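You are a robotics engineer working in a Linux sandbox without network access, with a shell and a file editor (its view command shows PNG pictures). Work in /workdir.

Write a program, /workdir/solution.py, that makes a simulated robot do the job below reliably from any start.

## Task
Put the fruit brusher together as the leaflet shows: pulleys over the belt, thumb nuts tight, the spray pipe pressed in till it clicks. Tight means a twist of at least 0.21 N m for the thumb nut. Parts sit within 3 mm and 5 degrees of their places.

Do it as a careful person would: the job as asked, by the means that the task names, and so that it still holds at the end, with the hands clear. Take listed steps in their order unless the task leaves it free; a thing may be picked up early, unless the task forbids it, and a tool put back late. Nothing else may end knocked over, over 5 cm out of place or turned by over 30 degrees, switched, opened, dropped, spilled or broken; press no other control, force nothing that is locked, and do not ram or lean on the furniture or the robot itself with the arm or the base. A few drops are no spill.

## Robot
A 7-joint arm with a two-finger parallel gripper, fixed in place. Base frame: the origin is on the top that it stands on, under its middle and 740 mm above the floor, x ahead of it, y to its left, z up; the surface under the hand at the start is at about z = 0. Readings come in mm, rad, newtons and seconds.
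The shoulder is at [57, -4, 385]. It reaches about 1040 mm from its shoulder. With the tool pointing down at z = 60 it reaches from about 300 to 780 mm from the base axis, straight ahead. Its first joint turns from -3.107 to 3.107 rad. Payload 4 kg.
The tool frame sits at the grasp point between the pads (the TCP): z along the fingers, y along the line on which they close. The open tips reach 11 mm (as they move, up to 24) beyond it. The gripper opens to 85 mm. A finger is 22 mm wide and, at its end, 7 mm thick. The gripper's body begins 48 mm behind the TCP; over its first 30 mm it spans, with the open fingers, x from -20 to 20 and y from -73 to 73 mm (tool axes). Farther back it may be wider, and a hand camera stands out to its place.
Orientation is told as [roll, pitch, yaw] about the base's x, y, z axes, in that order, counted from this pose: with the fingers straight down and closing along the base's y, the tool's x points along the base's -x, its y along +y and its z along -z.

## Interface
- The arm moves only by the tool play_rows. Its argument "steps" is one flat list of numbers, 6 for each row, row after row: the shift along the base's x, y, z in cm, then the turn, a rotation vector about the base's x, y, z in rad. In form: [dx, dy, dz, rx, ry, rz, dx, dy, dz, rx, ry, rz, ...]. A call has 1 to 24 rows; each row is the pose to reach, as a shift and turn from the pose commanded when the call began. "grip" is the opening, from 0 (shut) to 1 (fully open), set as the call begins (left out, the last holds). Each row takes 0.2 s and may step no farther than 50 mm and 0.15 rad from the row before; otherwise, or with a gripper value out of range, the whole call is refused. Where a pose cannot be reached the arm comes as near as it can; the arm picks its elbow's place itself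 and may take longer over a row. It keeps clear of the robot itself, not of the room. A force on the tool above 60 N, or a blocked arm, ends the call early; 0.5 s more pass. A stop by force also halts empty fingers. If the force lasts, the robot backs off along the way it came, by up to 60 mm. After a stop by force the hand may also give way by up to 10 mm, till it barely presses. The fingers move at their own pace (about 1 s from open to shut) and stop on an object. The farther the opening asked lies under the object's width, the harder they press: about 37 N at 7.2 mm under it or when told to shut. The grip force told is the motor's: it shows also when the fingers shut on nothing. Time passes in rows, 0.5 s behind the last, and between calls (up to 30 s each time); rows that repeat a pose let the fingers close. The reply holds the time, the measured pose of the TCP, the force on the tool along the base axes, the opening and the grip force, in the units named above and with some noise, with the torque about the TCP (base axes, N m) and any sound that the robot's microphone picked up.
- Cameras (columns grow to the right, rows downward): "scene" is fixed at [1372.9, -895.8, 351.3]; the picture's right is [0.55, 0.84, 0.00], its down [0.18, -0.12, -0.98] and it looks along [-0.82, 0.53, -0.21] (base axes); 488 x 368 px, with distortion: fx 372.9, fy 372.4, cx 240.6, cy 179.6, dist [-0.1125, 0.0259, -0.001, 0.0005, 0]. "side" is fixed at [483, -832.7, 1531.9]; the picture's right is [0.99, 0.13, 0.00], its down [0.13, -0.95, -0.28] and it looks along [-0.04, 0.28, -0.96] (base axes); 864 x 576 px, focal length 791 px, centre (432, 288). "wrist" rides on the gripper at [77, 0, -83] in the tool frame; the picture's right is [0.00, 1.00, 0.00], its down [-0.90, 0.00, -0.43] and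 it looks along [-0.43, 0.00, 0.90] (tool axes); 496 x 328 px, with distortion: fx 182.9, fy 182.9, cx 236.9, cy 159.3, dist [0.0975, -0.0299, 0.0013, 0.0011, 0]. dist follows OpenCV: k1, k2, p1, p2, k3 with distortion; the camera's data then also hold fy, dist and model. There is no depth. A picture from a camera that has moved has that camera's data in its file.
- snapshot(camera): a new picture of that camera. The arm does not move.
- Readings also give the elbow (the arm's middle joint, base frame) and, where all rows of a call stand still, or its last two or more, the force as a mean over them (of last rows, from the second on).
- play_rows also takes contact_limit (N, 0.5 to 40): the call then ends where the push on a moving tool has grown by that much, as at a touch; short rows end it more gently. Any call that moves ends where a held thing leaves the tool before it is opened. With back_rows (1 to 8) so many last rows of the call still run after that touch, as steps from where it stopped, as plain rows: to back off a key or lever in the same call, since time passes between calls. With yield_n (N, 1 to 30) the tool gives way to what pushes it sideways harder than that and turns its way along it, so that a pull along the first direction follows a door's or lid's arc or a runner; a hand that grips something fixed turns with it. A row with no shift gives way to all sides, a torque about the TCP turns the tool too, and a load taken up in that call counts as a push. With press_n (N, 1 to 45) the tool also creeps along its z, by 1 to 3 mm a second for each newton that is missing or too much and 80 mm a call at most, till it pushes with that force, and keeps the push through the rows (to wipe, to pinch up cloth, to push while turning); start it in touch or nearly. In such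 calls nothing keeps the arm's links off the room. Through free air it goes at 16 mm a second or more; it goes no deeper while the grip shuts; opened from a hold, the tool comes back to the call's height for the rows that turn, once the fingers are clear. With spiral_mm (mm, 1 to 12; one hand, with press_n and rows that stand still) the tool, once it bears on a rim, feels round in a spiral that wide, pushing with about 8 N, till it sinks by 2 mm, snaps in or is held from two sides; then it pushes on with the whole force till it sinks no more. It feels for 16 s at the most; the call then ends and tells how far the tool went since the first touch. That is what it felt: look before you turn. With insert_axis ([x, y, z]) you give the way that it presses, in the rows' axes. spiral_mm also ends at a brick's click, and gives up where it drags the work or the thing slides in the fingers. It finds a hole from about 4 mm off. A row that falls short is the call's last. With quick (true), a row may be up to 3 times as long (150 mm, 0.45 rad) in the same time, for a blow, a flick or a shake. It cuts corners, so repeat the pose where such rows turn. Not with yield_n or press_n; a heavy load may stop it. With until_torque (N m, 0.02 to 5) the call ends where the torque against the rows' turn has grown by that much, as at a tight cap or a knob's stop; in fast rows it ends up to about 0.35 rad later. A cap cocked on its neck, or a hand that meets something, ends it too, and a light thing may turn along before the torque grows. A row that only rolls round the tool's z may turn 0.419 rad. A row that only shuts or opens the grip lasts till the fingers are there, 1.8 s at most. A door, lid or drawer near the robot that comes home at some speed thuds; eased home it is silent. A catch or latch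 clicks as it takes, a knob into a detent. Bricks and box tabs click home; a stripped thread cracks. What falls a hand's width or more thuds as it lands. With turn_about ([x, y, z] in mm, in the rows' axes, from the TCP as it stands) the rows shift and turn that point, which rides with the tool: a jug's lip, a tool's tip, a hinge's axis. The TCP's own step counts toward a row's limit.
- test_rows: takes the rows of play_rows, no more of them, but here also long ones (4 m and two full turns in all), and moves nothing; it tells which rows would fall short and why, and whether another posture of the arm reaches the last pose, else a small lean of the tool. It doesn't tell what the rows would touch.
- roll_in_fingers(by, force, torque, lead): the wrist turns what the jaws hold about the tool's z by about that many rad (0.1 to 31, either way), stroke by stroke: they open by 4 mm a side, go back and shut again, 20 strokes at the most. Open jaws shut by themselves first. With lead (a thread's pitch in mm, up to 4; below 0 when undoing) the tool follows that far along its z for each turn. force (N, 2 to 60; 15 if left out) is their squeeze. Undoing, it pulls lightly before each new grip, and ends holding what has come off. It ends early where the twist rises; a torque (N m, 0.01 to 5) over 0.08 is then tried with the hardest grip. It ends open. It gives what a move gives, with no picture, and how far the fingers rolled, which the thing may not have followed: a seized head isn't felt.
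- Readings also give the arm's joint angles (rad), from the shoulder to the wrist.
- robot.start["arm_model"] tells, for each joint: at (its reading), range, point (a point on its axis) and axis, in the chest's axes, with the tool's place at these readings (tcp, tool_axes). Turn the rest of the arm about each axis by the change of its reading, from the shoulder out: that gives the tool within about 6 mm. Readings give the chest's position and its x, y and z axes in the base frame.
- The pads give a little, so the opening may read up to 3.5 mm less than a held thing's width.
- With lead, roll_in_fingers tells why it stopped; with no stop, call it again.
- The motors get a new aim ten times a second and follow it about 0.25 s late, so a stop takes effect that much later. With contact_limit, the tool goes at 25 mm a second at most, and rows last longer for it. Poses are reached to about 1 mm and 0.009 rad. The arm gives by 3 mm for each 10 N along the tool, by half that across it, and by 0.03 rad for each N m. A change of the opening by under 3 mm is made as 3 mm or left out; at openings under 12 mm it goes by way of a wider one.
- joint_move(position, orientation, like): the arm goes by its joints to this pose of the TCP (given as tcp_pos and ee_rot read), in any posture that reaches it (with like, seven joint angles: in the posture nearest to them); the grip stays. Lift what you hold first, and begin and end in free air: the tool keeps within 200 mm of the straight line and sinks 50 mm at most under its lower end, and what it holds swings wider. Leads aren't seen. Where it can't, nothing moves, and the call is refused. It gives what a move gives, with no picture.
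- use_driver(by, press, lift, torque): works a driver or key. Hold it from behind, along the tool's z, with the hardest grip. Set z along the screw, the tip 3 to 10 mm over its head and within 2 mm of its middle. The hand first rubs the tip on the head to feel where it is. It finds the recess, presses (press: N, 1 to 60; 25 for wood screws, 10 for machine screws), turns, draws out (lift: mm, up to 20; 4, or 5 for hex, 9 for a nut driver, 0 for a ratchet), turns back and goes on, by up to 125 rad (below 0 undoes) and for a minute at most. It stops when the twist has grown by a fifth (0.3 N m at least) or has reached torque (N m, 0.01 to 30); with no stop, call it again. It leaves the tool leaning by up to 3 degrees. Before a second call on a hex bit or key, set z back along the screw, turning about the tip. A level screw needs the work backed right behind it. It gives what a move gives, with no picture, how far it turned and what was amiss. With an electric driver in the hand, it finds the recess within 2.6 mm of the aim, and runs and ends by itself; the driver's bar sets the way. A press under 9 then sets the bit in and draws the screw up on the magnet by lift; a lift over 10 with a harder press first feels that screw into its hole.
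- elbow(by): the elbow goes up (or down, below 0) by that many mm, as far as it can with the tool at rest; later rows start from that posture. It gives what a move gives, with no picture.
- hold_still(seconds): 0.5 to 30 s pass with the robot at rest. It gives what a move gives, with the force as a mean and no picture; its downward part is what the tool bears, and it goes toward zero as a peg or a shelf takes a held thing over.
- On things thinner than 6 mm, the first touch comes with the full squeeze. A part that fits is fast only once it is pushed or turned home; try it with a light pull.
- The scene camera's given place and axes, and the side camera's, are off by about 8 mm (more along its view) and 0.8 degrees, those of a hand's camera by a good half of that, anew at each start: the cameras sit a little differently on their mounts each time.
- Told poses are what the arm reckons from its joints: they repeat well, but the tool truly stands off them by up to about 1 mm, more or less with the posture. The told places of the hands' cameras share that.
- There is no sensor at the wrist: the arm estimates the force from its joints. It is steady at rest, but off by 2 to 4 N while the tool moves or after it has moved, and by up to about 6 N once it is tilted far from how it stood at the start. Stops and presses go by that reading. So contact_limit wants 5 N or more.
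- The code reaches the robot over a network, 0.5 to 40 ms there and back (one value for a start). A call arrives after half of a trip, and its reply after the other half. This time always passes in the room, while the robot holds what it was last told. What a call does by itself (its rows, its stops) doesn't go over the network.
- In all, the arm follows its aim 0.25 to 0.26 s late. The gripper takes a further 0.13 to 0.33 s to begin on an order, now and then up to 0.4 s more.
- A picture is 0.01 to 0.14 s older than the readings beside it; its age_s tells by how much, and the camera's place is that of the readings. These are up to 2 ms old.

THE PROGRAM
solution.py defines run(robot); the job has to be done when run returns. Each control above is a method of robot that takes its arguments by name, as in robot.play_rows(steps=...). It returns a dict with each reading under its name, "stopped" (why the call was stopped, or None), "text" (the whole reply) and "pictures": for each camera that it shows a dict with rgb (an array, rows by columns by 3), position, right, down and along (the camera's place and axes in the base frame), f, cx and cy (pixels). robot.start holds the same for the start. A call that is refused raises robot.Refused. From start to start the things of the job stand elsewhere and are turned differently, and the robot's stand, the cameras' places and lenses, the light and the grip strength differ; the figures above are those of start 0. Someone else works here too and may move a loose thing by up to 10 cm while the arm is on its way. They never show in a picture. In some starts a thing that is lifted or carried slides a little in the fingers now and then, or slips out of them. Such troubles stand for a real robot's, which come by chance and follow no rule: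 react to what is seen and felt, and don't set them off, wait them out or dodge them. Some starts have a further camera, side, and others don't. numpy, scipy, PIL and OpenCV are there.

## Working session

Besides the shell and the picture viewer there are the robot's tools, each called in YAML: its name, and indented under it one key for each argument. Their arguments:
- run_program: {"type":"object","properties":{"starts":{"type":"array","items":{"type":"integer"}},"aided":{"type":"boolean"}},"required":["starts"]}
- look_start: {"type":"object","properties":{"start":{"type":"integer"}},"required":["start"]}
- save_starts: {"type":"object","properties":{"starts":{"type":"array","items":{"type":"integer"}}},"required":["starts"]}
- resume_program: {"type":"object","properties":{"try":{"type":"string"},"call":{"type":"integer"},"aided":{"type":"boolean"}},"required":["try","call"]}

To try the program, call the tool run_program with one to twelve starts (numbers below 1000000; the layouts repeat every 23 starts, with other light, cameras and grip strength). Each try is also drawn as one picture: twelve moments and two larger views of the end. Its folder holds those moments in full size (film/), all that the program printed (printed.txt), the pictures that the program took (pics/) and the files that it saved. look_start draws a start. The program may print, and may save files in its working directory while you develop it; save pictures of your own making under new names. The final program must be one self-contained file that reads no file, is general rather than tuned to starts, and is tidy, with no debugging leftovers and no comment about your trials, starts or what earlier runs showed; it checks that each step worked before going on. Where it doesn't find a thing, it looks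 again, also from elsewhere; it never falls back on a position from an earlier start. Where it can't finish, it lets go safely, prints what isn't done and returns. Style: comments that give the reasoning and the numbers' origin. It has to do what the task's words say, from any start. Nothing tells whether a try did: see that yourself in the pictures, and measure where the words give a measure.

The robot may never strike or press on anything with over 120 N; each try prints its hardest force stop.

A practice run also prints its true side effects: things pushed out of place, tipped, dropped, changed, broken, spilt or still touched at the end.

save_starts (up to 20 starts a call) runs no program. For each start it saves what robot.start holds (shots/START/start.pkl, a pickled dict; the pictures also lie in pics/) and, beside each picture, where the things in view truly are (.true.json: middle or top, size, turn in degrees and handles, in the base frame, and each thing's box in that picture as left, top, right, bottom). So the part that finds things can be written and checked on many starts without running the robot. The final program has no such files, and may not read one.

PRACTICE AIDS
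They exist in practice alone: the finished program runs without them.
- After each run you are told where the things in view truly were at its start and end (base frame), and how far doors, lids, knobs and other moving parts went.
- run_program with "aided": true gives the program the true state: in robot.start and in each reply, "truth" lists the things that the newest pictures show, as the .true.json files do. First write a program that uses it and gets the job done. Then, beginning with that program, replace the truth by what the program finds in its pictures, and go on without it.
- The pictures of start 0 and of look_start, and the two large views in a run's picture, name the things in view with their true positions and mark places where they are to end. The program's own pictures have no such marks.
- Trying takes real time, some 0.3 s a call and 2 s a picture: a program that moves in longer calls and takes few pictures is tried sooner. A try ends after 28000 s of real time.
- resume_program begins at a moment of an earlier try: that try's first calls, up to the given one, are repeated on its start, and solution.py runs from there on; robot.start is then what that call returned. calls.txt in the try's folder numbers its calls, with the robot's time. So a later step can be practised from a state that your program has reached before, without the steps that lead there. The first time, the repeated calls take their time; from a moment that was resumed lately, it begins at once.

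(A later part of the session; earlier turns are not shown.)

```bash
cd /workdir; cat src/a_geometry.py src/b_arm.py
```

```text
"""Put the fruit brusher together as its leaflet shows.

Everything is found with the hand camera: colour gives a rough place, and a fit of
the thing's edges gives its pose.  The frame is screwed down and its shape is known,
so it also serves to calibrate the camera's mount.  Each part is looked at again just
before it is gripped, measured in the fingers against the frame just before it goes
in, and looked at once more after it is let go.

Units are mm, rad, N and N m.  Poses are 4 x 4 matrices in the base frame.  The sizes
of the parts and of the hand were measured in close-up pictures.
"""
import contextlib
import functools
import itertools
import math

import cv2
import numpy as np
from scipy.spatial.transform import Rotation

X, Y, Z = np.eye(3)
DEG = math.pi / 180


class Setback(Exception):
    """An attempt failed in a way that a new look and a new attempt may mend."""


class Dropped(Setback):
    """The part has left the fingers."""


class NoWay(Setback):
    """No free path was found, and nothing has moved."""


class GiveUp(Exception):
    """The job cannot go on."""


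# ---------------------------------------------------------------------------- geometry

def unit(v):
    v = np.asarray(v, float)
    return v / np.linalg.norm(v, axis=-1, keepdims=True)


def wrap(angle, period=2 * math.pi):
    return (angle + period / 2) % period - period / 2


def rot(vector):
    return cv2.Rodrigues(np.asarray(vector, float))[0]


def rotvec(matrix):
    return Rotation.from_matrix(matrix[:3, :3]).as_rotvec()


def pose(position=(0, 0, 0), axes=np.eye(3)):
    result = np.eye(4)
    result[:3, :3], result[:3, 3] = axes, position
    return result


def shift(x, y, z):
    return pose((x, y, z))


def turn(axis, angle):
    return pose(axes=rot(axis * angle))


def upright(x, y, z, yaw):
    return pose((x, y, z), rot(Z * yaw))


def inverse(a):
    return pose(-a[:3, 3] @ a[:3, :3], a[:3, :3].T)


def apply(a, points):
    return np.asarray(points, float) @ a[:3, :3].T + a[:3, 3]


def orthonormal(axes):
    u, _, v = np.linalg.svd(axes)
    return u @ v


def yaw_of(a):
    return math.atan2(a[1, 0], a[0, 0])


def apart(a, b):
    """Distance and angle between two poses."""
    cosine = (np.sum(a[:3, :3] * b[:3, :3]) - 1) / 2
    return np.linalg.norm(a[:3, 3] - b[:3, 3]), math.acos(np.clip(cosine, -1, 1))


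def straight(a, b, step=45.0, step_angle=0.14):
    """Poses on the straight way from a (left out) to b."""
    distance, angle = apart(a, b)
    count = max(1, math.ceil(max(distance / step, angle / step_angle)))
    way, twist = b[:3, 3] - a[:3, 3], rotvec(b @ inverse(a))
    return [pose(a[:3, 3] + way * t, rot(twist * t) @ a[:3, :3])
            for t in np.arange(1, count + 1) / count]


def box(xs, ys, zs):
    """A solid as (pose, half sizes, is it round): a box between these bounds."""
    bounds = np.array([xs, ys, zs], float)
    return pose(bounds.mean(1)), np.ptp(bounds, axis=1) / 2, False


def rod(a, b, radius):
    """A solid cylinder from a to b."""
    a, b = np.array(a, float), np.array(b, float)
    along = unit(b - a)
    across = unit(np.cross(along, X if abs(along[0]) < 0.9 else Y))
    axes = np.column_stack([across, np.cross(along, across), along])
    return pose((a + b) / 2, axes), np.array([radius, radius, np.linalg.norm(b - a) / 2]), True


def moved(a, solids):
    return [(a @ place, half, is_round) for place, half, is_round in solids]


def skin(solids, step):
    """Points on the surfaces of the solids, at most about `step` apart."""
    result = []
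    for place, half, is_round in solids:
        ticks = [np.linspace(-h, h, math.ceil(2 * h / step) + 1) for h in half]
        points = np.array(list(itertools.product(*ticks)))
        points = points[(np.abs(points) > half - 1e-6).any(1)]
        if is_round:
            radius = np.hypot(points[:, 0], points[:, 1])
            points[:, :2] *= np.minimum(1, half[0] / np.maximum(radius, 1e-6))[:, None]
        result.append(apply(place, points))
    return np.concatenate(result)


class Solids:
    """Many boxes and cylinders, for tests of clearance and of what hides what."""

    def __init__(self, solids):
        self.centre = np.array([s[0][:3, 3] for s in solids])
        self.axes = np.array([s[0][:3, :3] for s in solids])
        self.half = np.array([s[1] for s in solids])
        self.round = np.array([s[2] for s in solids])
        self.extent = np.einsum("mij,mj->mi", np.abs(self.axes), self.half)

    def near(self, low, high):
        return np.flatnonzero(((self.centre + self.extent > low)
                               & (self.centre - self.extent < high)).all(1))

    def clearance(self, points, most=25.0):
        """Least distance of the points from the solids: below 0 inside, `most` at most."""
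        least = most
        for i in self.near(points.min(0) - most, points.max(0) + most):
            out = np.abs((points - self.centre[i]) @ self.axes[i])
            if self.round[i]:
                out[:, 0] = np.hypot(out[:, 0], out[:, 1])
                out[:, 1] = 0
            out -= self.half[i]
            worst = np.maximum(np.maximum(out[:, 0], out[:, 1]), out[:, 2])
            if worst.min() < 0:
                least = min(least, worst.min())
            elif worst.min() < least:
                least = min(least, np.linalg.norm(np.maximum(out[worst < least], 0), axis=1).min())
        return least

    def hide(self, points, eye, shrink=0.4):
        """Which points the solids hide from the eye.  Shrunk, they spare their own edges."""
        hidden = np.zeros(len(points), bool)
        if len(points) == 0:
            return hidden
        for i in self.near(np.minimum(points.min(0), eye), np.maximum(points.max(0), eye)):
            origin = (eye - self.centre[i]) @ self.axes[i]
            ray = (points - eye) @ self.axes[i] + 1e-9
            half = self.half[i] - shrink
            a, b = (-half - origin) / ray, (half - origin) / ray
            enter, leave = np.minimum(a, b), np.maximum(a, b)
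            if self.round[i]:
                square = (ray[:, :2] ** 2).sum(1)
                middle = -(ray[:, :2] @ origin[:2]) / square
                spread = middle ** 2 - (origin[:2] @ origin[:2] - half[0] ** 2) / square
                spread = np.sqrt(np.maximum(spread, 0))
                enter[:, :2], leave[:, :2] = (middle - spread)[:, None], (middle + spread)[:, None]
            enter, leave = enter.max(1), leave.min(1)
            hidden |= (leave > np.maximum(enter, 0)) & (enter < 1)
        return hidden


# --------------------------------------------------------------------------- the robot

DOWN = np.diag([-1.0, 1.0, -1.0])  # the tool's axes when roll, pitch and yaw are 0
OPEN = 85.0                        # the widest opening
SHOULDER = np.array([60.0, 0.0, 385.0])
WRIST = 309.5                      # from the TCP back to the middle of the wrist
ARM_SPAN = 730.0                   # upper arm 421 plus forearm 314, short of dead straight
EASY_POSTURE = np.array([0.0, 0.5, 0.0, 1.4, 0.0, 1.2, 0.0])  # elbow up, wrist unwound

# The robot's own stand: foot, plate, the arm's column, and a pole with its flange.
STAND = [rod((0, 0, 0), (0, 0, 68), 110), box((-91, 122), (-132, 217), (67, 103)),
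         rod((60, 0, 100), (60, 0, 430), 48), rod((-50, 167, 100), (-50, 167, 1300), 28),
         rod((-50, 167, 100), (-50, 167, 118), 46)]


def finger_tip(opening):
    """How far the tips reach beyond the TCP: they swing on links 57.5 long."""
    return math.sqrt(57.5 ** 2 - (opening / 2 - 5.7) ** 2) - 33.0


def finger_solids(opening):
    """Both fingers in the tool's frame: pad, its backing, and the widening knuckle."""
    tip, inner = finger_tip(opening), opening / 2
    layers = [(11, 0, 7, 0, 37), (8, 7, 11, 6, 37), (14, 0, 22, 37, 47), (19.5, 0, 31, 47, 60)]
    return [box((-x, x), (side * (inner + near), side * (inner + far)), (tip - low, tip - high))
            for x, near, far, low, high in layers for side in (-1, 1)]


def body_solids(opening):
    """The rest of the hand: links, palm, barrel, camera, its counterpart, wrist module."""
    outer = min(opening / 2 + 40, 73)
    links = [box((-20, 20), (side * opening / 2, side * outer), (finger_tip(opening) - 60, -56))
             for side in (-1, 1)]
    return links + [box((-20, 20), (-40, 40), (-48, -56)), box((-20, 20), (-69, 69), (-56, -93)),
                    rod((0, 0, -93), (0, 0, -250), 40), box((66, 99), (-15, 15), (-118, -79)),
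                    box((-58, -36), (-22, 22), (-121, -82)), box((30, 78), (-48, 48), (-170, -137))]


@functools.lru_cache(maxsize=None)
def hand_points(opening):
    """Points on the hand, close enough on the fingers that no pin fits between them."""
    return np.concatenate([skin(finger_solids(opening), 6), skin(body_solids(opening), 11)])


def polar(tool):
    """A tool pose as bearing, radius and height about the first joint, twist and lean.

    The twist is 0 with the camera on the outer side, where the last joint is near 0.
    """
    x, y, z = tool[:3, 3] - SHOULDER * [1, 1, 0]
    bearing = math.atan2(y, x)
    axes = rot(Z * -bearing) @ tool[:3, :3]
    lean = np.cross(-Z, axes[:, 2])
    sine = np.linalg.norm(lean)
    lean *= math.atan2(sine, -axes[2, 2]) / max(sine, 1e-9)
    return np.array([bearing, math.hypot(x, y), z, yaw_of(rot(-lean) @ axes), lean[0], lean[1]])


def from_polar(values):
    bearing, radius, z, twist, lean_x, lean_y = values
    axes = rot(Z * bearing) @ rot([lean_x, lean_y, 0]) @ rot(Z * (twist + math.pi)) @ DOWN
    return pose((SHOULDER[0] + radius * math.cos(bearing), radius * math.sin(bearing), z), axes)


def wrist_span(tool):
    return np.linalg.norm(tool[:3, 3] - WRIST * tool[:3, 2] - SHOULDER)


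class Kinematics:
    """Foresees the joint angles along a path, and with them where the arm's links go."""

    def __init__(self, start):
        model = start["arm_model"]
        chest = pose(start["chest position"], np.array(start["chest axes"]).T)
        self.at = np.array(model["at"])
        self.low, self.high = np.array(model["range"]).T + [[0.06], [-0.06]]
        self.points = apply(chest, model["point"])
        self.axes = unit(model["axis"]) @ chest[:3, :3].T
        self.tool = chest @ pose(model["tcp"], orthonormal(np.array(model["tool_axes"]).T))

    def forward(self, joints):
        """The tool's pose, and each joint's point and axis."""
        matrix, offset = np.eye(3), np.zeros(3)
        points, axes = np.empty((7, 3)), np.empty((7, 3))
        for i, change in enumerate(joints - self.at):
            points[i], axes[i] = matrix @ self.points[i] + offset, matrix @ self.axes[i]
            matrix = matrix @ rot(self.axes[i] * change)
            offset = points[i] - matrix @ self.points[i]
        return pose(offset, matrix) @ self.tool, points, axes

    def solve(self, joints, goal):
        """The joints at a nearby pose, moved as little as may be, as the arm does; or None."""
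        for _ in range(10):
            tool, points, axes = self.forward(joints)
            error = np.r_[(goal[:3, 3] - tool[:3, 3]) / 1000,
                          cv2.Rodrigues(goal[:3, :3] @ tool[:3, :3].T)[0].ravel()]
            if np.abs(error).max() < 0.001:
                return joints
            jacobian = np.r_[np.cross(axes, tool[:3, 3] - points).T / 1000, axes.T]
            for _ in range(2):  # the second time without the joints that would pass their ends
                step = jacobian.T @ np.linalg.solve(jacobian @ jacobian.T + 1e-5 * np.eye(6), error)
                stuck = (((joints <= self.low) & (step < 0)) | ((joints >= self.high) & (step > 0)))
                if not stuck.any():
                    break
                jacobian[:, stuck] = 0
            step *= min(1, 0.3 / max(np.abs(step).max(), 1e-9))
            joints = np.clip(joints + step, self.low, self.high)
        return None

    def link_points(self, joints):
        """Middles of balls (radius LINK_RADIUS) that cover the upper arm, forearm and wrist."""
        _, points, _ = self.forward(joints)
        shoulder, elbow, wrist, flange = points[[1, 3, 5, 6]]
        return np.r_[np.linspace(shoulder, elbow, 12)[4:], np.linspace(elbow, wrist, 9),
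                     np.linspace(wrist, flange, 6)[:2]]


LINK_RADIUS = 50.0


class Arm:
    """Moves the robot and keeps count of its commanded pose, which the rows start from."""

    def __init__(self, robot):
        self.robot = robot
        self.kinematics = Kinematics(robot.start)
        self.heard = ""
        self.read(robot.start)
        self.aim = self.tool

    def read(self, reply):
        self.reply = reply
        axes = Rotation.from_euler("xyz", reply["ee_rot"]).as_matrix() @ DOWN
        self.tool = pose(reply["tcp_pos"], axes)
        self.joints = np.array(reply["joint angles"], float)
        self.width = reply["grip_width"]
        self.heard += "".join(line for line in reply["text"].splitlines() if "heard" in line)

    def play(self, path, **options):
        """Run the poses as rows.  Gives why the call stopped, or None."""
        for first in range(0, len(path), 24):
            rows = path[first:first + 24]
            steps = [np.r_[(row[:3, 3] - self.aim[:3, 3]) / 10, rotvec(row @ inverse(self.aim))]
                     for row in rows]
            self.read(self.robot.play_rows(steps=np.ravel(steps).tolist(), **options))
            why = self.reply["stopped"]
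            if not why and "out of reach" in self.reply["text"]:
                why = "out of reach"
            if why:
                self.aim = self.tool
                if "left the tool" in why:
                    raise Dropped(why)
                return why
            self.aim = rows[-1]
        return None

    def follow(self, path):
        """Go along a path through free air and come to rest at its end."""
        why = self.play(path + path[-1:])
        if why:
            raise Setback(why)
        # In free air the tool rests within 1 mm of its aim, so more is an error of count.
        distance, angle = apart(self.tool, self.aim)
        if distance > 1.5 or angle > 0.015:
            self.aim = self.tool

    def go(self, goal, step=45.0):
        self.follow(straight(self.aim, goal, step))

    def feel(self, path, force):
        """Go slowly along a path; True if a touch of that force ended it early."""
        why = self.play(path + path[-1:], contact_limit=force)
        if why and "force on the tool" not in why:
            raise Setback(why)
        return bool(why)

    def press(self, force, **options):
        """Push straight down with this force; the aim is then where the tool has got to."""
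        self.play([self.aim] * 4, press_n=force, insert_axis=[0, 0, -1], **options)
        self.aim = self.tool

    def grip(self, opening):
        self.play([self.aim], grip=opening / OPEN)

    def roll(self, angle, **options):
        """Turn what is between the fingers, stroke by stroke.  True if its twist stopped that."""
        self.read(self.robot.roll_in_fingers(by=angle, **options))
        self.aim = self.tool
        return "twist" in (self.reply["stopped"] or "")

    def ease_posture(self):
        """Bring the elbow up and the joints away from their ends, with the tool high and free."""
        like = EASY_POSTURE + np.eye(7)[0] * polar(self.aim)[0]
        like[6] = self.twist()
        angles = Rotation.from_matrix(self.aim[:3, :3] @ DOWN).as_euler("xyz")
        try:
            self.read(self.robot.joint_move(position=self.aim[:3, 3].tolist(),
                                            orientation=angles.tolist(), like=like.tolist()))
        except self.robot.Refused as refusal:
            raise Setback(str(refusal))
        self.aim = self.tool

    def twist(self):
        return unwound_twist(self.aim, self.joints)


def unwound_twist(tool, joints):
    """The polar twist, counted on past half a turn on the side where the last joint is."""
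    return joints[6] + wrap(polar(tool)[3] - joints[6])


def swing(start, joints, goal, rise, bulge):
    """A path round the first joint from start to goal, `rise` higher and `bulge` farther out."""
    a, b = polar(start), polar(goal)
    a[3] = unwound_twist(start, joints)
    t = np.linspace(0, 1, 81)
    values = a + t[:, None] * (b - a)
    if rise:
        # Up, over at one height, and down.
        values[:, 1] += bulge
        values[:, 2] = max(a[2], b[2]) + rise
    dense = [from_polar(v) for v in values]
    if rise:
        dense = straight(start, dense[0], 9) + dense + straight(dense[-1], goal, 9)
    path, last = [], start
    for here, then in zip(dense, dense[1:] + [None]):
        if then is None or np.any(np.array(apart(last, then)) > (47, 0.145)):
            path.append(here)
            last = here
    return path
```

```bash
cd /workdir; cat src/d_shapes.py
```

```text
# ---------------------------------------------------------------------------- the parts

def line(a, b, count):
    """Edge samples (place and direction) on a straight edge."""
    a, b = np.array(a, float), np.array(b, float)
    t = (np.arange(count)[:, None] + 1) / (count + 1)
    return np.c_[a + t * (b - a), np.tile(unit(b - a), (count, 1))]


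def ring(centre, radius, count, first=X, second=Y):
    angle = np.arange(count)[:, None] * 2 * math.pi / count
    return np.c_[centre + radius * (np.cos(angle) * first + np.sin(angle) * second),
                 np.cos(angle) * second - np.sin(angle) * first]


def flanks(a, b, radius, count, eye):
    """Edge samples on the two lines along which the eye sees a cylinder's outline."""
    a, b = np.array(a, float), np.array(b, float)
    along = unit(b - a)
    toward = eye - a - along * ((eye - a) @ along)
    cosine = min(radius / max(np.linalg.norm(toward), 1e-6), 1.0)
    toward = unit(toward + 1e-9)
    sideways = np.cross(along, toward) * math.sqrt(1 - cosine ** 2)
    offsets = [radius * (cosine * toward + side * sideways) for side in (-1, 1)]
    return np.concatenate([line(a + offset, b + offset, count) for offset in offsets])


def mirrored(edges, signs=((1, 1, 1), (-1, 1, 1), (1, -1, 1), (-1, -1, 1))):
    """The edges of one quarter, repeated in the other three."""
    return [edge * np.tile(sign, 2) for edge in edges for sign in signs]


class Shape:
    """What a thing looks like and what room it takes, in its own frame.

    For a loose part, `patch` is the length and width of the spot of colour that it makes from
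    above, and `rests` are the poses it can lie in, the usual one first, with that spot's
    middle over the origin.  `middle` is the point of the part that makes the spot.
    """

    def __init__(self, name, solids, sharp, cylinders=(), room=None, colour="pale",
                 patch=None, middle=(0, 0, 0), rests=()):
        self.name, self.colour, self.cylinders = name, colour, cylinders
        self.solids = solids
        self.opaque = Solids(solids)
        self.room = solids if room is None else room  # a plainer hull, for clearance
        self.sharp = np.concatenate(sharp)
        self.patch, self.middle = patch, np.array(middle, float)
        self.rests = [pose(Z * height, rot(np.multiply(tilt, DEG))) @ pose(-self.middle)
                      for height, tilt in rests]

    def points(self):
        return skin(self.room, 7)

    def edges(self, eye):
        return np.concatenate([self.sharp] + [flanks(*c, eye) for c in self.cylinders])


# The frame's origin is on the table between its two studs; y points to the belt, and the
# sockets for the pipe are at -x.
NOTCHES = (-87.0, -29.0, 29.0, 87.0)
PLATE_TOP, WALL_Y, WALL_TOP, NOTCH_FLOOR = 6.4, 85.0, 75.0, 45.0
STUD_TOP, SOCKET_X, SOCKET_TOP = 105.3, -134.0, 79.5


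def frame_shape():
    solids, sharp, cylinders = [box((-149, 124), (-102, 121), (0, 6.4))], [], []
    ends = [-122] + [x + side * 10.5 for x in NOTCHES for side in (-1, 1)] + [122]
    for y in (-WALL_Y, WALL_Y):
        faces = (y - 5, y + 5)
        solids.append(box((-122, 122), faces, (0, NOTCH_FLOOR)))
        for a, b in zip(ends[::2], ends[1::2]):  # the five teeth, with 1.9 mm chamfers
            solids.append(box((a, b), faces, (NOTCH_FLOOR - 1, WALL_TOP)))
            for face in faces:
                sharp.append(line((a + 2, face, WALL_TOP), (b - 2, face, WALL_TOP), 6))
                sharp += [line((x, face, NOTCH_FLOOR), (x, face, WALL_TOP - 3), 4) for x in (a, b)]
            for x in (a + 1.9 * (a > -122), b - 1.9 * (b < 122)):
                sharp.append(line((x, faces[0], WALL_TOP), (x, faces[1], WALL_TOP), 2))
        for x in NOTCHES:
            for side in (-1, 1):
                sharp.append(line((x - 10.5, y + 5 * side, NOTCH_FLOOR),
                                  (x + 10.5, y + 5 * side, NOTCH_FLOOR), 4))
        for face in faces:
            sharp.append(line((-122, face, 6.4), (122, face, 6.4), 16))
            sharp.append(line((122, face, 6.4), (122, face, NOTCH_FLOOR), 5))
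        socket = (SOCKET_X, y, 10), (SOCKET_X, y, SOCKET_TOP)
        solids += [rod(*socket, 11), rod((0, y, WALL_TOP), (0, y, STUD_TOP), 4)]
        solids += [rod((x, y, WALL_TOP), (x, y, 86.3), 3) for x in (-58, 58)]
        sharp += [ring(socket[1], 11, 16), ring(socket[1], 8.3, 12), ring((0, y, STUD_TOP), 3, 8)]
        sharp += [ring((x, math.copysign(60, y), 7.4), 4.2, 6) for x in (-135.2, 110)]  # screws
        cylinders += [(*socket, 11, 6), ((0, y, 92), (0, y, STUD_TOP - 2), 4, 4)]
    solids.append(box((-110, 110), (102, 117), (0, 50.5)))  # the belt
    for (x0, x1), (y0, y1), z, count in (((-149.2, 124.2), (-102.1, 121.2), 6.4, 18),
                                         ((-110, 110), (102, 117), 50.5, 3)):
        sharp += [line((x0, y, z), (x1, y, z), 20) for y in (y0, y1)]
        sharp += [line((x, y0, z), (x, y1, z), count) for x in (x0, x1)]
    return Shape("frame", solids, sharp, cylinders, colour="green")


def block_shape():
    """28 x 19 x 30 from its foot: grooves for the wall in its ends, a slot for the axle on top."""
    solids = [box((-10, 10), (-9.5, 9.5), (0, 16))]
    for sx in (-1, 1):
        solids.append(box((4.5 * sx, 10 * sx), (-9.5, 9.5), (0, 30)))
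        solids += [box((9 * sx, 14 * sx), (5.5 * sy, 9.5 * sy), (0, 30)) for sy in (-1, 1)]
    quarter = [line((14, 9.5, 0), (14, 9.5, 30), 7), line((14, 5.5, 0), (14, 5.5, 30), 5),
               line((4.5, 9.5, 16), (4.5, 9.5, 29), 4), line((0, 9.5, 16), (4.5, 9.5, 16), 1),
               line((5.9, 0, 30), (5.9, 9.5, 30), 3), line((5, 9.5, 30), (14, 9.5, 30), 4),
               line((0, 9.5, 0), (14, 9.5, 0), 4)]
    for z in (0, 30):
        quarter += [line((14, 5.5, z), (14, 9.5, z), 1), line((10, 5.5, z), (14, 5.5, z), 1),
                    line((10, 0, z), (10, 5.5, z), 2)]
    return Shape("bearing block", solids, mirrored(quarter),
                 room=[box((-14, 14), (-9.5, 9.5), (0, 30))], patch=(22, 22), middle=(0, 0, 15),
                 rests=[(15, 0 * X), (9.5, 90 * X), (14, 90 * Y)])


# The rack's share of one roller: a floor, and two rails with notches for the axle.
RACK_AXLE = 32.6
RACK = [box((-50, 50), (-94, 94), (-RACK_AXLE, -26))]
RACK += [box((-50, 50), (side * 76, side * 94), (-RACK_AXLE, 6)) for side in (-1, 1)]


def roller_shape(name, colour):
    """From the middle of its body, with y along the axle toward the pulley."""
    parts = [(-67.3, 67.3, 26), (-74, 74, 9), (-96, 102, 4), (102, 116, 13)]
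    solids = [rod(Y * a, Y * b, radius) for a, b, radius in parts]
    sharp = [ring(Y * y, radius, count, X, Z) for y, radius, count in
             ((-67.3, 25, 28), (67.3, 25, 28), (-96, 3.7, 8), (102, 13, 16), (116, 13, 16))]
    cylinders = [(Y * -65, Y * 65, 26, 20), (Y * -96, Y * -75, 4, 6), (Y * 75, Y * 102, 4, 6),
                 (Y * 102, Y * 116, 13, 4)]
    return Shape(name, solids, sharp, cylinders, colour=colour, patch=(135, 50),
                 rests=[(RACK_AXLE, -90 * Z), (26, -90 * Z)])


def bar_shape():
    """220 x 20 x 16 from its foot, with holes for the stud and the two pins."""
    quarter = [line((110, 10, 0), (110, 10, 16), 2)]
    sharp = []
    for z in (0, 16):
        quarter += [line((0, 10, z), (110, 10, z), 14), line((110, 0, z), (110, 10, z), 3)]
        sharp += [ring((x, 0, z), radius, 10) for x, radius in ((-58, 3.9), (0, 4.7), (58, 3.9))]
    return Shape("clamp bar", [box((-110, 110), (-10, 10), (0, 16))], sharp + mirrored(quarter),
                 patch=(220, 20), middle=(0, 0, 8), rests=[(8, 0 * X), (10, 90 * X)])


def nut_shape():
    """An eight-sided knob, 29.7 across its flats (these face x and y), on a round collar."""
    corners = [16.1 * rot(Z * (k + 0.5) * 45 * DEG) @ X for k in range(9)]
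    sharp = [ring((0, 0, 23), 3.9, 10), ring((0, 0, 0), 3.9, 10), ring((0, 0, 0), 11, 16)]
    for a, b in zip(corners, corners[1:]):
        sharp += [line(a + z * Z, b + z * Z, 4) for z in (9, 23)] + [line(a + 9 * Z, a + 23 * Z, 2)]
    collar = rod((0, 0, 0), (0, 0, 9.5), 11)
    slabs = [moved(turn(Z, k * 45 * DEG), [box((-14.85, 14.85), (-6.15, 6.15), (9, 23))])[0]
             for k in range(4)]
    return Shape("thumb nut", slabs + [collar], sharp,
                 room=[rod((0, 0, 0), (0, 0, 23), 15.5)], colour="red", patch=(26, 26),
                 middle=(0, 0, 15), rests=[(15, 0 * X), (8, 180 * X), (14.85, 90 * X)])


PIPE_LEG = 96.0      # from the crossbar's axis down to the legs' ends
PIPE_STORED = 100.0  # the crossbar's height while the legs are in the stand
PIPE_STAND = [box((-23, 23), (-108, 108), (-PIPE_STORED, 23 - PIPE_STORED))]


def pipe_shape():
    """From the middle of its crossbar, which runs along y; legs and nozzles point down."""
    cylinders, solids = [((0, -66, 0), (0, 66, 0), 6, 24)], [rod((0, -85, 0), (0, 85, 0), 6)]
    for side in (-1, 1):
        leg = (0, side * WALL_Y, -18), (0, side * WALL_Y, -PIPE_LEG + 14)
        cylinders.append((*leg, 6, 12))
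        solids.append(rod((0, side * WALL_Y, -6), (0, side * WALL_Y, -PIPE_LEG), 6))
        for angle in np.arange(1, 5) * 18 * DEG:  # the bend, of radius 16.5
            at = np.array([0, side * (68.5 + 16.5 * math.cos(angle)), 16.5 * (math.sin(angle) - 1)])
            along = np.array([0, -side * math.sin(angle), math.cos(angle)])
            cylinders.append((at - along, at + along, 6, 1))
    nozzles = [((0, y, -7), (0, y, -16)) for y in (-45, 0, 45)]
    cylinders += [(*nozzle, 3.7, 2) for nozzle in nozzles]
    hiding = [rod((0, -70, 0), (0, 70, 0), 6)]
    hiding += [rod((0, y, -16), (0, y, -PIPE_LEG), 6) for y in (-WALL_Y, WALL_Y)]
    return Shape("spray pipe", hiding, [ring(end, 3, 4) for _, end in nozzles], cylinders,
                 room=solids + [rod(*nozzle, 4) for nozzle in nozzles], patch=(160, 10),
                 rests=[(PIPE_STORED, 90 * Z), (6, rotvec(turn(Z, 90 * DEG) @ turn(Y, 90 * DEG)) / DEG)])


LEAN = 60 * DEG


def on_leaflet(u, v):
    """A point of the leaflet's face, u to the right of its lower edge's middle and v up it."""
    return np.array([u, v * math.cos(LEAN), 4.7 + v * math.sin(LEAN)])


def leaflet_shape():
    """A board of 420 x 300 that leans back on a prop.  It faces -y."""
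    corners = [on_leaflet(u, v) for u, v in ((-210, 0), (210, 0), (210, 300), (-210, 300))]
    sharp = [line(a, b, 30) for a, b in zip(corners, corners[1:] + corners[:1])]
    board = moved(shift(0, 0, 4.7) @ turn(X, LEAN), [box((-210, 210), (0, 300), (-6, 0))])
    return Shape("leaflet", board, sharp, room=board + [box((-150, 150), (90, 230), (0, 140))])


FRAME, BLOCK, BAR, NUT = frame_shape(), block_shape(), bar_shape(), nut_shape()
BRUSH, SPONGE = roller_shape("brush roller", "blue"), roller_shape("sponge roller", "yellow")
PIPE, LEAFLET = pipe_shape(), leaflet_shape()


class Handling:
    """How a part is gripped and put in.

    jaws: axes of the part along which the fingers may close, with its width there.
    other_jaws: the same for grips that will not do to put it in.
    sink: the fingers aim at a point this far under its top, and reach on by one of `bites`.
    offsets: how far along the part that point may lie.
    rolls, pitches, skews (degrees): the hand may lean toward a finger (on round parts), lean
        along the jaws, and stand askew, which leaves the part's turn in the fingers unsure.
    twins: turns of the part that make no difference.
    entry: the way from the first possible touch down to the seat.
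    drop: the height over the seat at which it is let go.
    steepest: the most that the hand should lean when it puts the part in.
    holder: what the part is stored in, in the part's frame.
    """

    def __init__(self, jaws, sink, bites, twins, entry, other_jaws=(), offsets=(0,), rolls=(0,),
                 pitches=(0, 13, 26, 39, 50, 58, 64, 70), skews=(0,), drop=0.0, steepest=180,
                 holder=()):
        self.jaws, self.other_jaws = jaws, list(other_jaws)
        self.sink, self.bites, self.offsets = sink, bites, offsets
        self.rolls, self.pitches, self.skews = (
            sorted({sign * angle * DEG for angle in angles for sign in (1, -1)})
            for angles in (rolls, pitches, skews))
        self.twins, self.entry, self.drop = twins, entry, drop
        self.steepest, self.holder = steepest * DEG, list(holder)


def turns(axis, count):
    return [turn(axis, k * 2 * math.pi / count) for k in range(count)]


ROLLING = Handling([(X, 52)], 26, (8, 4), turns(Y, 72), 14, offsets=(0, 25, -25),
                   rolls=range(0, 61, 10), pitches=(0, 15, 30), holder=RACK)
HANDLING = {
    BLOCK: Handling([(Y, 19)], 9, (9, 4, -1), turns(Z, 2), 30, other_jaws=[(X, 28), (Z, 30)],
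                    skews=(0, 12, 24, 36), steepest=27),
    BRUSH: ROLLING,
    SPONGE: ROLLING,
    # The rollers' ends leave room only for a shallow grip, so the bar falls the last 3 mm.
    BAR: Handling([(Y, 20)], 4, (4, 2), turns(Z, 2), 30.3, offsets=(0, 30, -30, 60, -60),
                  skews=(0, 12), drop=3, steepest=14),
    # The nut slides over the stud's tip and meets the thread 7 mm above the bar.
    NUT: Handling([(t[:3, 0], 29.7) for t in turns(Z, 8)[:4]], 7, (7, 3), turns(Z, 8), 14.3,
                  skews=(0, 12), drop=7, steepest=1),
    # The fingers go between two nozzles.
    PIPE: Handling([(X, 12), (Z, 12)], 6, (7.5, 3.5), turns(Z, 2), PIPE_LEG - 74,
                   offsets=(23, -23), rolls=range(0, 61, 10), pitches=(0, 15, 30),
                   holder=PIPE_STAND),
}
COUNTS = {BRUSH: 2, SPONGE: 2, PIPE: 1, BAR: 2, NUT: 2, BLOCK: 8}  # large ones first


class Thing:
    """One of the parts, and where it was last seen."""

    def __init__(self, shape, place):
        self.shape, self.place, self.handling = shape, place, HANDLING[shape]
        self.fitted = False
        self.moves = 0  # how often it has been set down on the table

    @property
    def middle(self):
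        return apply(self.place, self.shape.middle)

    @property
    def core(self):
        """Points well inside the part, where nothing else can be."""
        shape = self.shape
        return apply(self.place, shape.middle + 0.8 * (shape.points - shape.middle))

    @property
    def stored(self):
        """Whether it lies as it does in its holder."""
        return bool(self.handling.holder) and abs(self.place[2, 3] - self.shape.rests[0][2, 3]) < 3
```

```bash
cd /workdir; cat src/f_planning.py
```

```text
# ----------------------------------------------------------------------------- planning

TABLE = [box((-1500, 1500), (-1500, 1500), (-50, 0))]
ROOM = 20.0  # clearance on the way between two places; the arm lags and cuts corners


class Load:
    """What sweeps through the room with the tool: the hand, and a part in it if there is one."""

    def __init__(self, opening, shape=None, grip=None):
        self.hand = hand_points(round(opening))
        self.all = self.hand
        if shape is not None:
            self.all = np.r_[self.hand, apply(inverse(grip), shape.points)]


def in_reach(tool):
    """The wrist must be within the arm's span, and not so near that the elbow is at its end."""
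    return 275 < wrist_span(tool) < ARM_SPAN


def trace(kinematics, joints, path, obstacles):
    """The joints at the path's end, or None if the arm cannot follow it with its links clear."""
    for tool in path:
        joints = kinematics.solve(joints, tool)
        if joints is None:
            return None
        if obstacles.clearance(kinematics.link_points(joints), 60) < LINK_RADIUS + 5:
            return None
    return joints


def route(kinematics, start, joints, goal, load, obstacles, floor=30.0):
    """The lowest free path from start to goal and the joints at its end, or None.

    It also keeps clear of the height `floor`, under which things may be that aren't known.
    """
    def gaps(tool):
        points = apply(tool, load.all)
        return np.array([obstacles.clearance(points, ROOM), points[:, 2].min() - floor])

    ends = [(tool, gaps(tool)) for tool in (start, goal)]

    def free(tool):
        # Near an end the path need not have more room than that end has.
        need = [np.minimum(gap - 0.5 + 0.2 * apart(tool, end)[0], ROOM) for end, gap in ends]
        return (gaps(tool) >= np.minimum(*need)).all()

    for rise, bulge in ((0, 0), (1, 0), (25, 0), (50, 0), (80, 0), (120, 0), (80, 50), (120, -50),
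                        (170, 0), (150, 100), (230, 0), (300, 0)):
        path = swing(start, joints, goal, rise, bulge)
        if not all(map(in_reach, path[1:])):
            continue
        steps = (straight(a, b, 24, 0.08) for a, b in zip([start] + path, path))
        if all(map(free, itertools.chain.from_iterable(steps))):
            arrived = trace(kinematics, joints, path, obstacles)
            if arrived is not None:
                return path, arrived
    return None


def viewpoints(target, distance, twist=0.0, outward=12 * DEG, sideways=0.0):
    """Tool poses that show the target from this distance, nearest to the wished-for first."""
    bearing = polar(pose(target, DOWN))[0]
    changes = itertools.product(range(-50, 51, 10), (0, -20, 20), (0, -50, 50))
    for lean, side, spin in sorted(changes, key=lambda c: abs(c[0]) + 1.2 * abs(c[1]) + abs(c[2])):
        tool = from_polar([bearing, 0, 0, wrap(twist + spin * DEG), sideways + side * DEG,
                           -outward - lean * DEG])
        tool[:3, 3] = target - tool[:3, :3] @ (CAMERA + distance * SIGHT)
        if in_reach(tool):
            yield tool


BACK = 55.0   # the hand looks at a part from this far back along its fingers
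PEEK = 12.0   # a held part is measured this far above its first possible touch
RELEASE = 8.0  # the fingers open by this much to let go
RISE = 45.0   # a part is lifted by this much before it is carried off


def raised(tool, height):
    return shift(0, 0, height) @ tool


def backed(tool, distance):
    return tool @ shift(0, 0, -distance)


def lean_of(tool):
    return math.acos(np.clip(-tool[2, 2], -1, 1))


def strain(tool):
    """How unhandy a pose is: leaning, wound up in the wrist, or at the end of the reach."""
    return ((lean_of(tool) / 0.5) ** 2 + (polar(tool)[3] / 2.6) ** 4
            + max(0, wrist_span(tool) - 690) / 25)


class Grasp:
    """A way to hold a part: `grip` is the tool's pose in the part's frame."""

    def __init__(self, thing, tool, width, cost, square, fitting):
        self.thing, self.grip = thing, inverse(thing.place) @ tool
        self.width, self.cost, self.square = width, cost, square
        self.fitting = fitting  # whether the part can be put in with it
        self.slant = math.acos(np.clip(-self.grip[2, 2], -1, 1))
        self.opening = self.escape = None  # the planner fills these in

    @property
    def tool(self):
        return self.thing.place @ self.grip

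    @property
    def lift(self):
        """Straight up out of the notches of a rack, then on with a step aside if need be."""
        return [pose(share * self.escape) @ raised(self.tool, height)
                for share, height in ((0, 15), (0.65, 17), (1, RISE))]

    @property
    def load(self):
        return Load(self.width, self.thing.shape, self.grip)


def grasps(thing):
    """The grasps that are within reach, the handiest first."""
    handling, result = thing.handling, []
    top = apply(thing.place, thing.shape.points)[:, 2].max()
    for jaw, (axis, width) in enumerate(handling.jaws + handling.other_jaws):
        closing = thing.place[:3, :3] @ axis
        if abs(closing[2]) > 0.3:
            continue
        yaw = math.atan2(-closing[0], closing[1])
        for flip, skew, roll, pitch in itertools.product(
                (0, math.pi), handling.skews, handling.rolls, handling.pitches):
            axes = rot(Z * (yaw + flip + skew)) @ rot(X * roll) @ rot(Y * pitch) @ DOWN
            for (k, bite), offset in itertools.product(enumerate(handling.bites), handling.offsets):
                point = np.r_[thing.middle[:2], top - handling.sink] + offset * np.cross(Z, closing)
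                tool = pose(point + axes[:, 2] * (bite - finger_tip(width)), axes)
                if in_reach(tool):
                    cost = strain(tool) + 0.7 * k + abs(offset) / 20 + abs(skew) / 0.1 + width / 50
                    fitting = skew == 0 and jaw < len(handling.jaws)
                    result.append(Grasp(thing, tool, width, cost, skew == 0, fitting))
    return sorted(result, key=lambda grasp: grasp.cost)


class Planner:
    """Plans how one part gets from where it lies to one of several goals."""

    def __init__(self, kinematics, thing, scenery, holders):
        self.kinematics, self.thing = kinematics, thing
        self.scenery = Solids(scenery)
        self.others = Solids(scenery + holders + TABLE)
        self.itself = Solids(moved(thing.place, thing.shape.room))
        self.all = Solids(scenery + holders + TABLE + moved(thing.place, thing.shape.room))

    def clear(self, tools, points, margin, solids=None):
        return all(in_reach(tool) and (solids or self.others).clearance(
            apply(tool, points), margin + 1) >= margin for tool in tools)

    def can_take(self, grasp):
        """Whether the hand gets to the part and away with it; settles the opening and escape."""
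        way = [backed(grasp.tool, distance) for distance in np.linspace(0, BACK, 5)]
        if not self.clear(way[:1], hand_points(round(grasp.width)), 2):
            return False
        across = apply(inverse(grasp.grip), self.thing.shape.points)
        across = 2 * np.abs(across[np.abs(across[:, 0]) < 15, 1]).max()
        for gap in (9, 6.5, 4):
            grasp.opening = round(min(across, grasp.width + 16) + 2 * gap)
            hand = hand_points(grasp.opening)
            if self.clear(way, hand, 2.5) and self.clear(way, hand, 2, self.itself):
                break
        else:
            return False
        load = grasp.load
        for grasp.escape in 12 * np.array([0 * X, X, -X, Y, -Y]):
            way = straight(*grasp.lift[1:], 7)
            if self.clear(way, load.hand, 2) and self.clear(way, load.all, 2, self.scenery):
                return True
        return False

    def can_put(self, grasp, goal):
        """Whether the hand gets down to the goal with the part, opens there and comes away."""
        tool = goal @ grasp.grip
        down = [raised(tool, height) for height in (0, 15, 30, 50, 75)]
        away = [backed(tool, distance) for distance in np.linspace(0, BACK, 5)]
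        return (self.clear(away, hand_points(round(grasp.width + RELEASE)), 1.2)
                and self.clear(down, hand_points(round(grasp.width)), 1.2))

    def carry(self, grasp, start, joints, goal, height):
        """The path that brings the held part to this height over the goal, or None."""
        tool = goal @ grasp.grip
        high = raised(tool, height + 25)
        way = route(self.kinematics, start, joints, high, grasp.load, self.others)
        if way and trace(self.kinematics, way[1], straight(high, tool) + [backed(tool, BACK)],
                         self.others) is not None:
            return way[0] + straight(high, raised(tool, height), 13)
        return None

    def best_goals(self, grasp, goals, count):
        """The handiest few of these (cost, goal) pairs that suit the grasp, with their full costs."""
        ranked = [(cost + strain(goal @ grasp.grip), goal) for cost, goal in goals
                  if (goal @ grasp.grip)[2, 2] < 0.05 and in_reach(goal @ grasp.grip)]
        ranked.sort(key=lambda pair: pair[0])
        return list(itertools.islice((p for p in ranked if self.can_put(grasp, p[1])), count))

    def plan(self, start, joints, candidates, goals_for, height):
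        """A grasp, the path to where it is looked at, and a goal; or None."""
        takeable = filter(self.can_take, candidates)
        for _ in range(3):
            batch = [(grasp, self.best_goals(grasp, goals_for(grasp), 3))
                     for grasp in itertools.islice(takeable, 10)]
            batch = [(grasp, goals) for grasp, goals in batch if goals]
            for grasp, goals in sorted(batch, key=lambda pair: pair[0].cost + pair[1][0][0]):
                path, lifted = self.reach_for(grasp, start, joints)
                for _, goal in goals if path else []:
                    if self.carry(grasp, grasp.lift[-1], lifted, goal, height):
                        return grasp, path, goal
        return None

    def reach_for(self, grasp, start, joints):
        """The path to where the part is looked at, and the joints once it is lifted."""
        hover = backed(grasp.tool, BACK)
        way = route(self.kinematics, start, joints, hover, Load(grasp.opening), self.all)
        lifted = trace(self.kinematics, way[1], straight(hover, grasp.tool) + grasp.lift,
                       self.others) if way else None
        return (None, None) if lifted is None else (way[0], lifted)

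    def plan_slide(self, start, joints, goal):
        """A grasp with which to slide the part level to the goal, and the path to it; or None."""
        places = straight(self.thing.place, goal, 20)
        for grasp in itertools.islice(filter(self.can_take, grasps(self.thing)), 40):
            way = [place @ grasp.grip for place in places]
            if self.clear(way, hand_points(round(grasp.width)), 5) and self.can_put(grasp, goal):
                path, lifted = self.reach_for(grasp, start, joints)
                way = [grasp.tool] + way + [backed(way[-1], BACK)]
                if path and trace(self.kinematics, lifted, way, self.others) is not None:
                    return grasp, path
        return None


def stand_places(start, others, table):
    """Places to which the pipe's stand can slide without touching anything, the nearest first."""
    points = np.r_[PIPE.points[::3], skin(PIPE_STAND, 12)]
    corners = skin(PIPE_STAND, 300)
    room = min(others.clearance(apply(start, points)) - 0.5, 8)
    moves = itertools.product(range(-120, 121, 30), range(-210, 211, 30), range(-80, 81, 20))
    for x, y, angle in sorted(moves, key=lambda m: math.hypot(m[0], m[1], 1.5 * m[2]))[1:]:
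        goal = start @ upright(x, y, 0, angle * DEG)
        if inset(table, apply(goal, corners)) > 15 and all(
                others.clearance(apply(place, points), 9) >= room
                for place in straight(start, goal, 10, 0.1)):
            yield goal
```

```bash
cd /workdir; cat src/g_workshop.py
```

```text
# ------------------------------------------------------------------------- the workshop

# Where to look, in the frame's own frame: a ring of places about 250 apart, which is half of
# what one picture covers, so that each part shows in several.
TABLE_AREA = (-640, 680), (-330, 330)
SURVEY = ((-200, 60), (-440, 60), (-440, -170), (-200, -190), (50, -190), (290, -170),
          (520, -150), (520, 90), (290, 110), (100, 150))


class Workshop:
    """Knows where everything is, and moves the camera to find out."""

    def __init__(self, robot):
        self.robot, self.arm = robot, Arm(robot)
        self.mount = np.eye(4)
        self.frame = self.leaflet = self.table = self.order = None
        self.things = []
        self.racked = []    # the poses of rollers in the rack; it stays when they are gone
        self.stand = None   # the pose of the pipe in its stand, likewise

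    @property
    def holders(self):
        solids = [solid for place in self.racked for solid in moved(place, RACK)]
        return solids + ([] if self.stand is None else moved(self.stand, PIPE_STAND))

    def parts(self, *without):
        return [solid for thing in self.things if thing not in without
                for solid in moved(thing.place, thing.shape.room)]

    def scenery(self, *without):
        solids = STAND + self.parts(*without)
        for place, shape in ((self.frame, FRAME), (self.leaflet, LEAFLET)):
            if place is not None:
                solids += moved(place, shape.room)
        return solids

    def background(self, shape, *without):
        """What may hide a part of this shape.  A part's own holder overlaps it, so is left out."""
        return Solids(self.scenery(*without) + ([] if HANDLING[shape].holder else self.holders))

    def loose(self, *shapes):
        """The parts of these shapes that are still to be fitted, the nearest first."""
        loose = [thing for thing in self.things if thing.shape in shapes and not thing.fitted]
        return sorted(loose, key=lambda thing: np.linalg.norm(thing.middle[:2] - SHOULDER[:2]))

    def missing(self, shape):
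        return COUNTS[shape] - sum(thing.shape is shape for thing in self.things)

    # Looking

    def look(self):
        picture = self.robot.snapshot(camera="wrist")["pictures"]["wrist"]
        return View(picture, self.arm.tool, self.arm.width, self.mount)

    def travel(self, tools):
        """Take the empty hand to the first of these poses that it can get to."""
        floor = 280 if self.leaflet is None else 110  # the leaflet is 265 high, the pipe 106
        obstacles, load = Solids(self.scenery() + self.holders + TABLE), Load(self.arm.width)
        for tool in tools:
            points = apply(tool, load.all)
            if obstacles.clearance(points) < ROOM or points[:, 2].min() < floor:
                continue
            way = route(self.arm.kinematics, self.arm.aim, self.arm.joints, tool, load, obstacles,
                        floor)
            if way:
                with contextlib.suppress(Setback):
                    self.arm.follow(way[0])
                    return True
        return False

    def look_at(self, target, distance, **wishes):
        """A list with a view of the target; it is empty if the camera cannot get there."""
        return [self.look()] if self.travel(viewpoints(target, distance, **wishes)) else []

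    def tour(self, distance, twist=0.0):
        return [view for x, y in SURVEY
                for view in self.look_at(apply(self.frame, (x, y, 0)), distance, twist=twist)]

    def rest(self):
        """Take the hand up clear of everything, and set the arm at ease there."""
        arm = self.arm
        bearing = polar(pose(self.frame[:3, 3], DOWN))[0]
        places = [from_polar([bearing, radius, 390, 0, 0, 0]) for radius in (480, 560, 400)]
        with contextlib.suppress(Setback):
            if not self.travel(places):
                arm.feel(straight(arm.aim, raised(backed(arm.aim, 50), 50), 5), 15)
                if not self.travel(places):
                    return
            arm.ease_posture()

    def survey(self):
        """Find the frame, the leaflet, the table and the parts, and read the leaflet."""
        arm, views = self.arm, []
        arm.go(raised(arm.aim, max(0, 390 - arm.aim[2, 3])))
        if arm.joints[1] < 0 or abs(arm.joints[2]) > 1.3:
            with contextlib.suppress(Setback):
                arm.ease_posture()
        for distance, bearing in itertools.product((470, 400), (0, -45, 45, -90, 90)):
            views += self.look_at(SHOULDER * X + 480 * rot(Z * bearing * DEG) @ X, distance)
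            self.frame = find_frame(views[-3:])
            if self.frame is not None:
                break
        else:
            raise GiveUp("the frame was not found")
        for x, y in itertools.product((0, -150, 150), (130, 0)):
            views += self.look_at(apply(self.frame, (x, y, 0)), 450)
            self.leaflet = find_leaflet(views[-3:], self.frame)
            if self.leaflet is not None:
                break
        else:
            raise GiveUp("the leaflet was not found")
        # Views from well apart in turn and lean tell the mount's errors from the frame's.
        middle = apply(self.frame, (0, 0, 40))
        for twist, outward, sideways in ((0, 35, 0), (130, 0, 15), (0, -10, 0), (-130, 0, -15)):
            views += self.look_at(middle, 250, twist=twist * DEG, outward=outward * DEG,
                                  sideways=sideways * DEG)
        self.frame = calibrate(best_views(views, middle, 7), FRAME, self.frame)
        views += self.tour(320)
        fixed = Solids(STAND + moved(self.frame, FRAME.solids))
        self.leaflet, _ = fit(views, LEAFLET, self.leaflet, LEANING, fixed, (4, 3, 2))
        self.table = find_table(views, self.frame, Solids(self.scenery()))
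        self.order = read_leaflet(views, self.leaflet, fixed)
        for distance, twist in itertools.product((300, 230, 380), (0, 90)):
            if self.order is None:
                closer = self.look_at(apply(self.leaflet, on_leaflet(156, 60)), distance,
                                      twist=twist * DEG)
                self.order = read_leaflet(closer, self.leaflet, fixed)
        if self.order is None:
            raise GiveUp("the order of the rollers could not be read")
        self.take_stock(views)
        # A part that isn't known is also an obstacle that isn't known.
        for shape in filter(self.missing, COUNTS):
            self.take_stock(views + self.tour(260, 90 * DEG))
            break

    def take_stock(self, views, area=TABLE_AREA):
        """Add the missing parts that these views show.  What is unsure gets a closer look."""
        for shape in filter(self.missing, COUNTS):
            for place, share in find_parts(views, shape, self.frame, self.table, area,
                                           self.background(shape), self.missing(shape)):
                thing = Thing(shape, place)
                if not self.missing(shape) or self.background(shape).clearance(thing.core) < 0:
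                    continue
                self.things.append(thing)
                closer = [] if share > SURE and place[2, 2] > 0.9 else self.look_at(thing.middle, 240)
                if closer and not self.relocate(thing, closer + best_views(views, thing.middle, 1), 20):
                    self.things.remove(thing)
                else:
                    self.mind_holder(thing)

    def mind_holder(self, thing):
        """A stored part tells where its holder is."""
        if thing.stored and thing.shape is PIPE:
            self.stand = thing.place
        elif thing.stored:
            self.racked = [place for place in self.racked if apart(place, thing.place)[0] > 60]
            self.racked.append(thing.place)

    def relocate(self, thing, views, span):
        """Bring a loose part's pose up to date, if the views show it near where it was."""
        shape = thing.shape
        along = thing.place[:3, :3] @ shape.rests[0][0, :3]
        spot = on_ground(self.frame, upright(*thing.middle, math.atan2(along[1], along[0])))
        place, share = locate(views, shape, spot, span, self.background(shape, thing), shape.rests)
        note("relocate", thing, place, share, views)
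        if share < LIKELY:
            return False
        thing.place = min((place @ twin for twin in thing.handling.twins),
                          key=lambda twin: apart(twin, thing.place)[1])
        self.mind_holder(thing)
        return True

    def hunt(self, shape, near=None):
        """Look for a missing part: round the place where it was lost, then all over the table."""
        wanted = self.missing(shape)
        if not wanted:
            return
        views = []
        if near is not None:
            x, y, _ = apply(inverse(self.frame), near)
            for distance, twist, outward in ((300, 0, 5), (260, 100, 20), (260, -100, -10)):
                views += self.look_at(near * [1, 1, 0], distance, twist=twist * DEG,
                                      outward=outward * DEG)
                self.arm.grip(OPEN)  # open fingers hide the least
                if len(views) > 1:
                    self.take_stock(views, ((x - 250, x + 250), (y - 250, y + 250)))
                if self.missing(shape) < wanted:
                    return
        for distance, twist in ((320, 0), (260, 90)):
            views = self.look_at(self.frame[:3, 3], distance, twist=twist * DEG)
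            self.arm.grip(OPEN)
            self.take_stock(views + self.tour(distance, twist * DEG))
            if self.missing(shape) < wanted:
                return


def note(*args):
    pass
```

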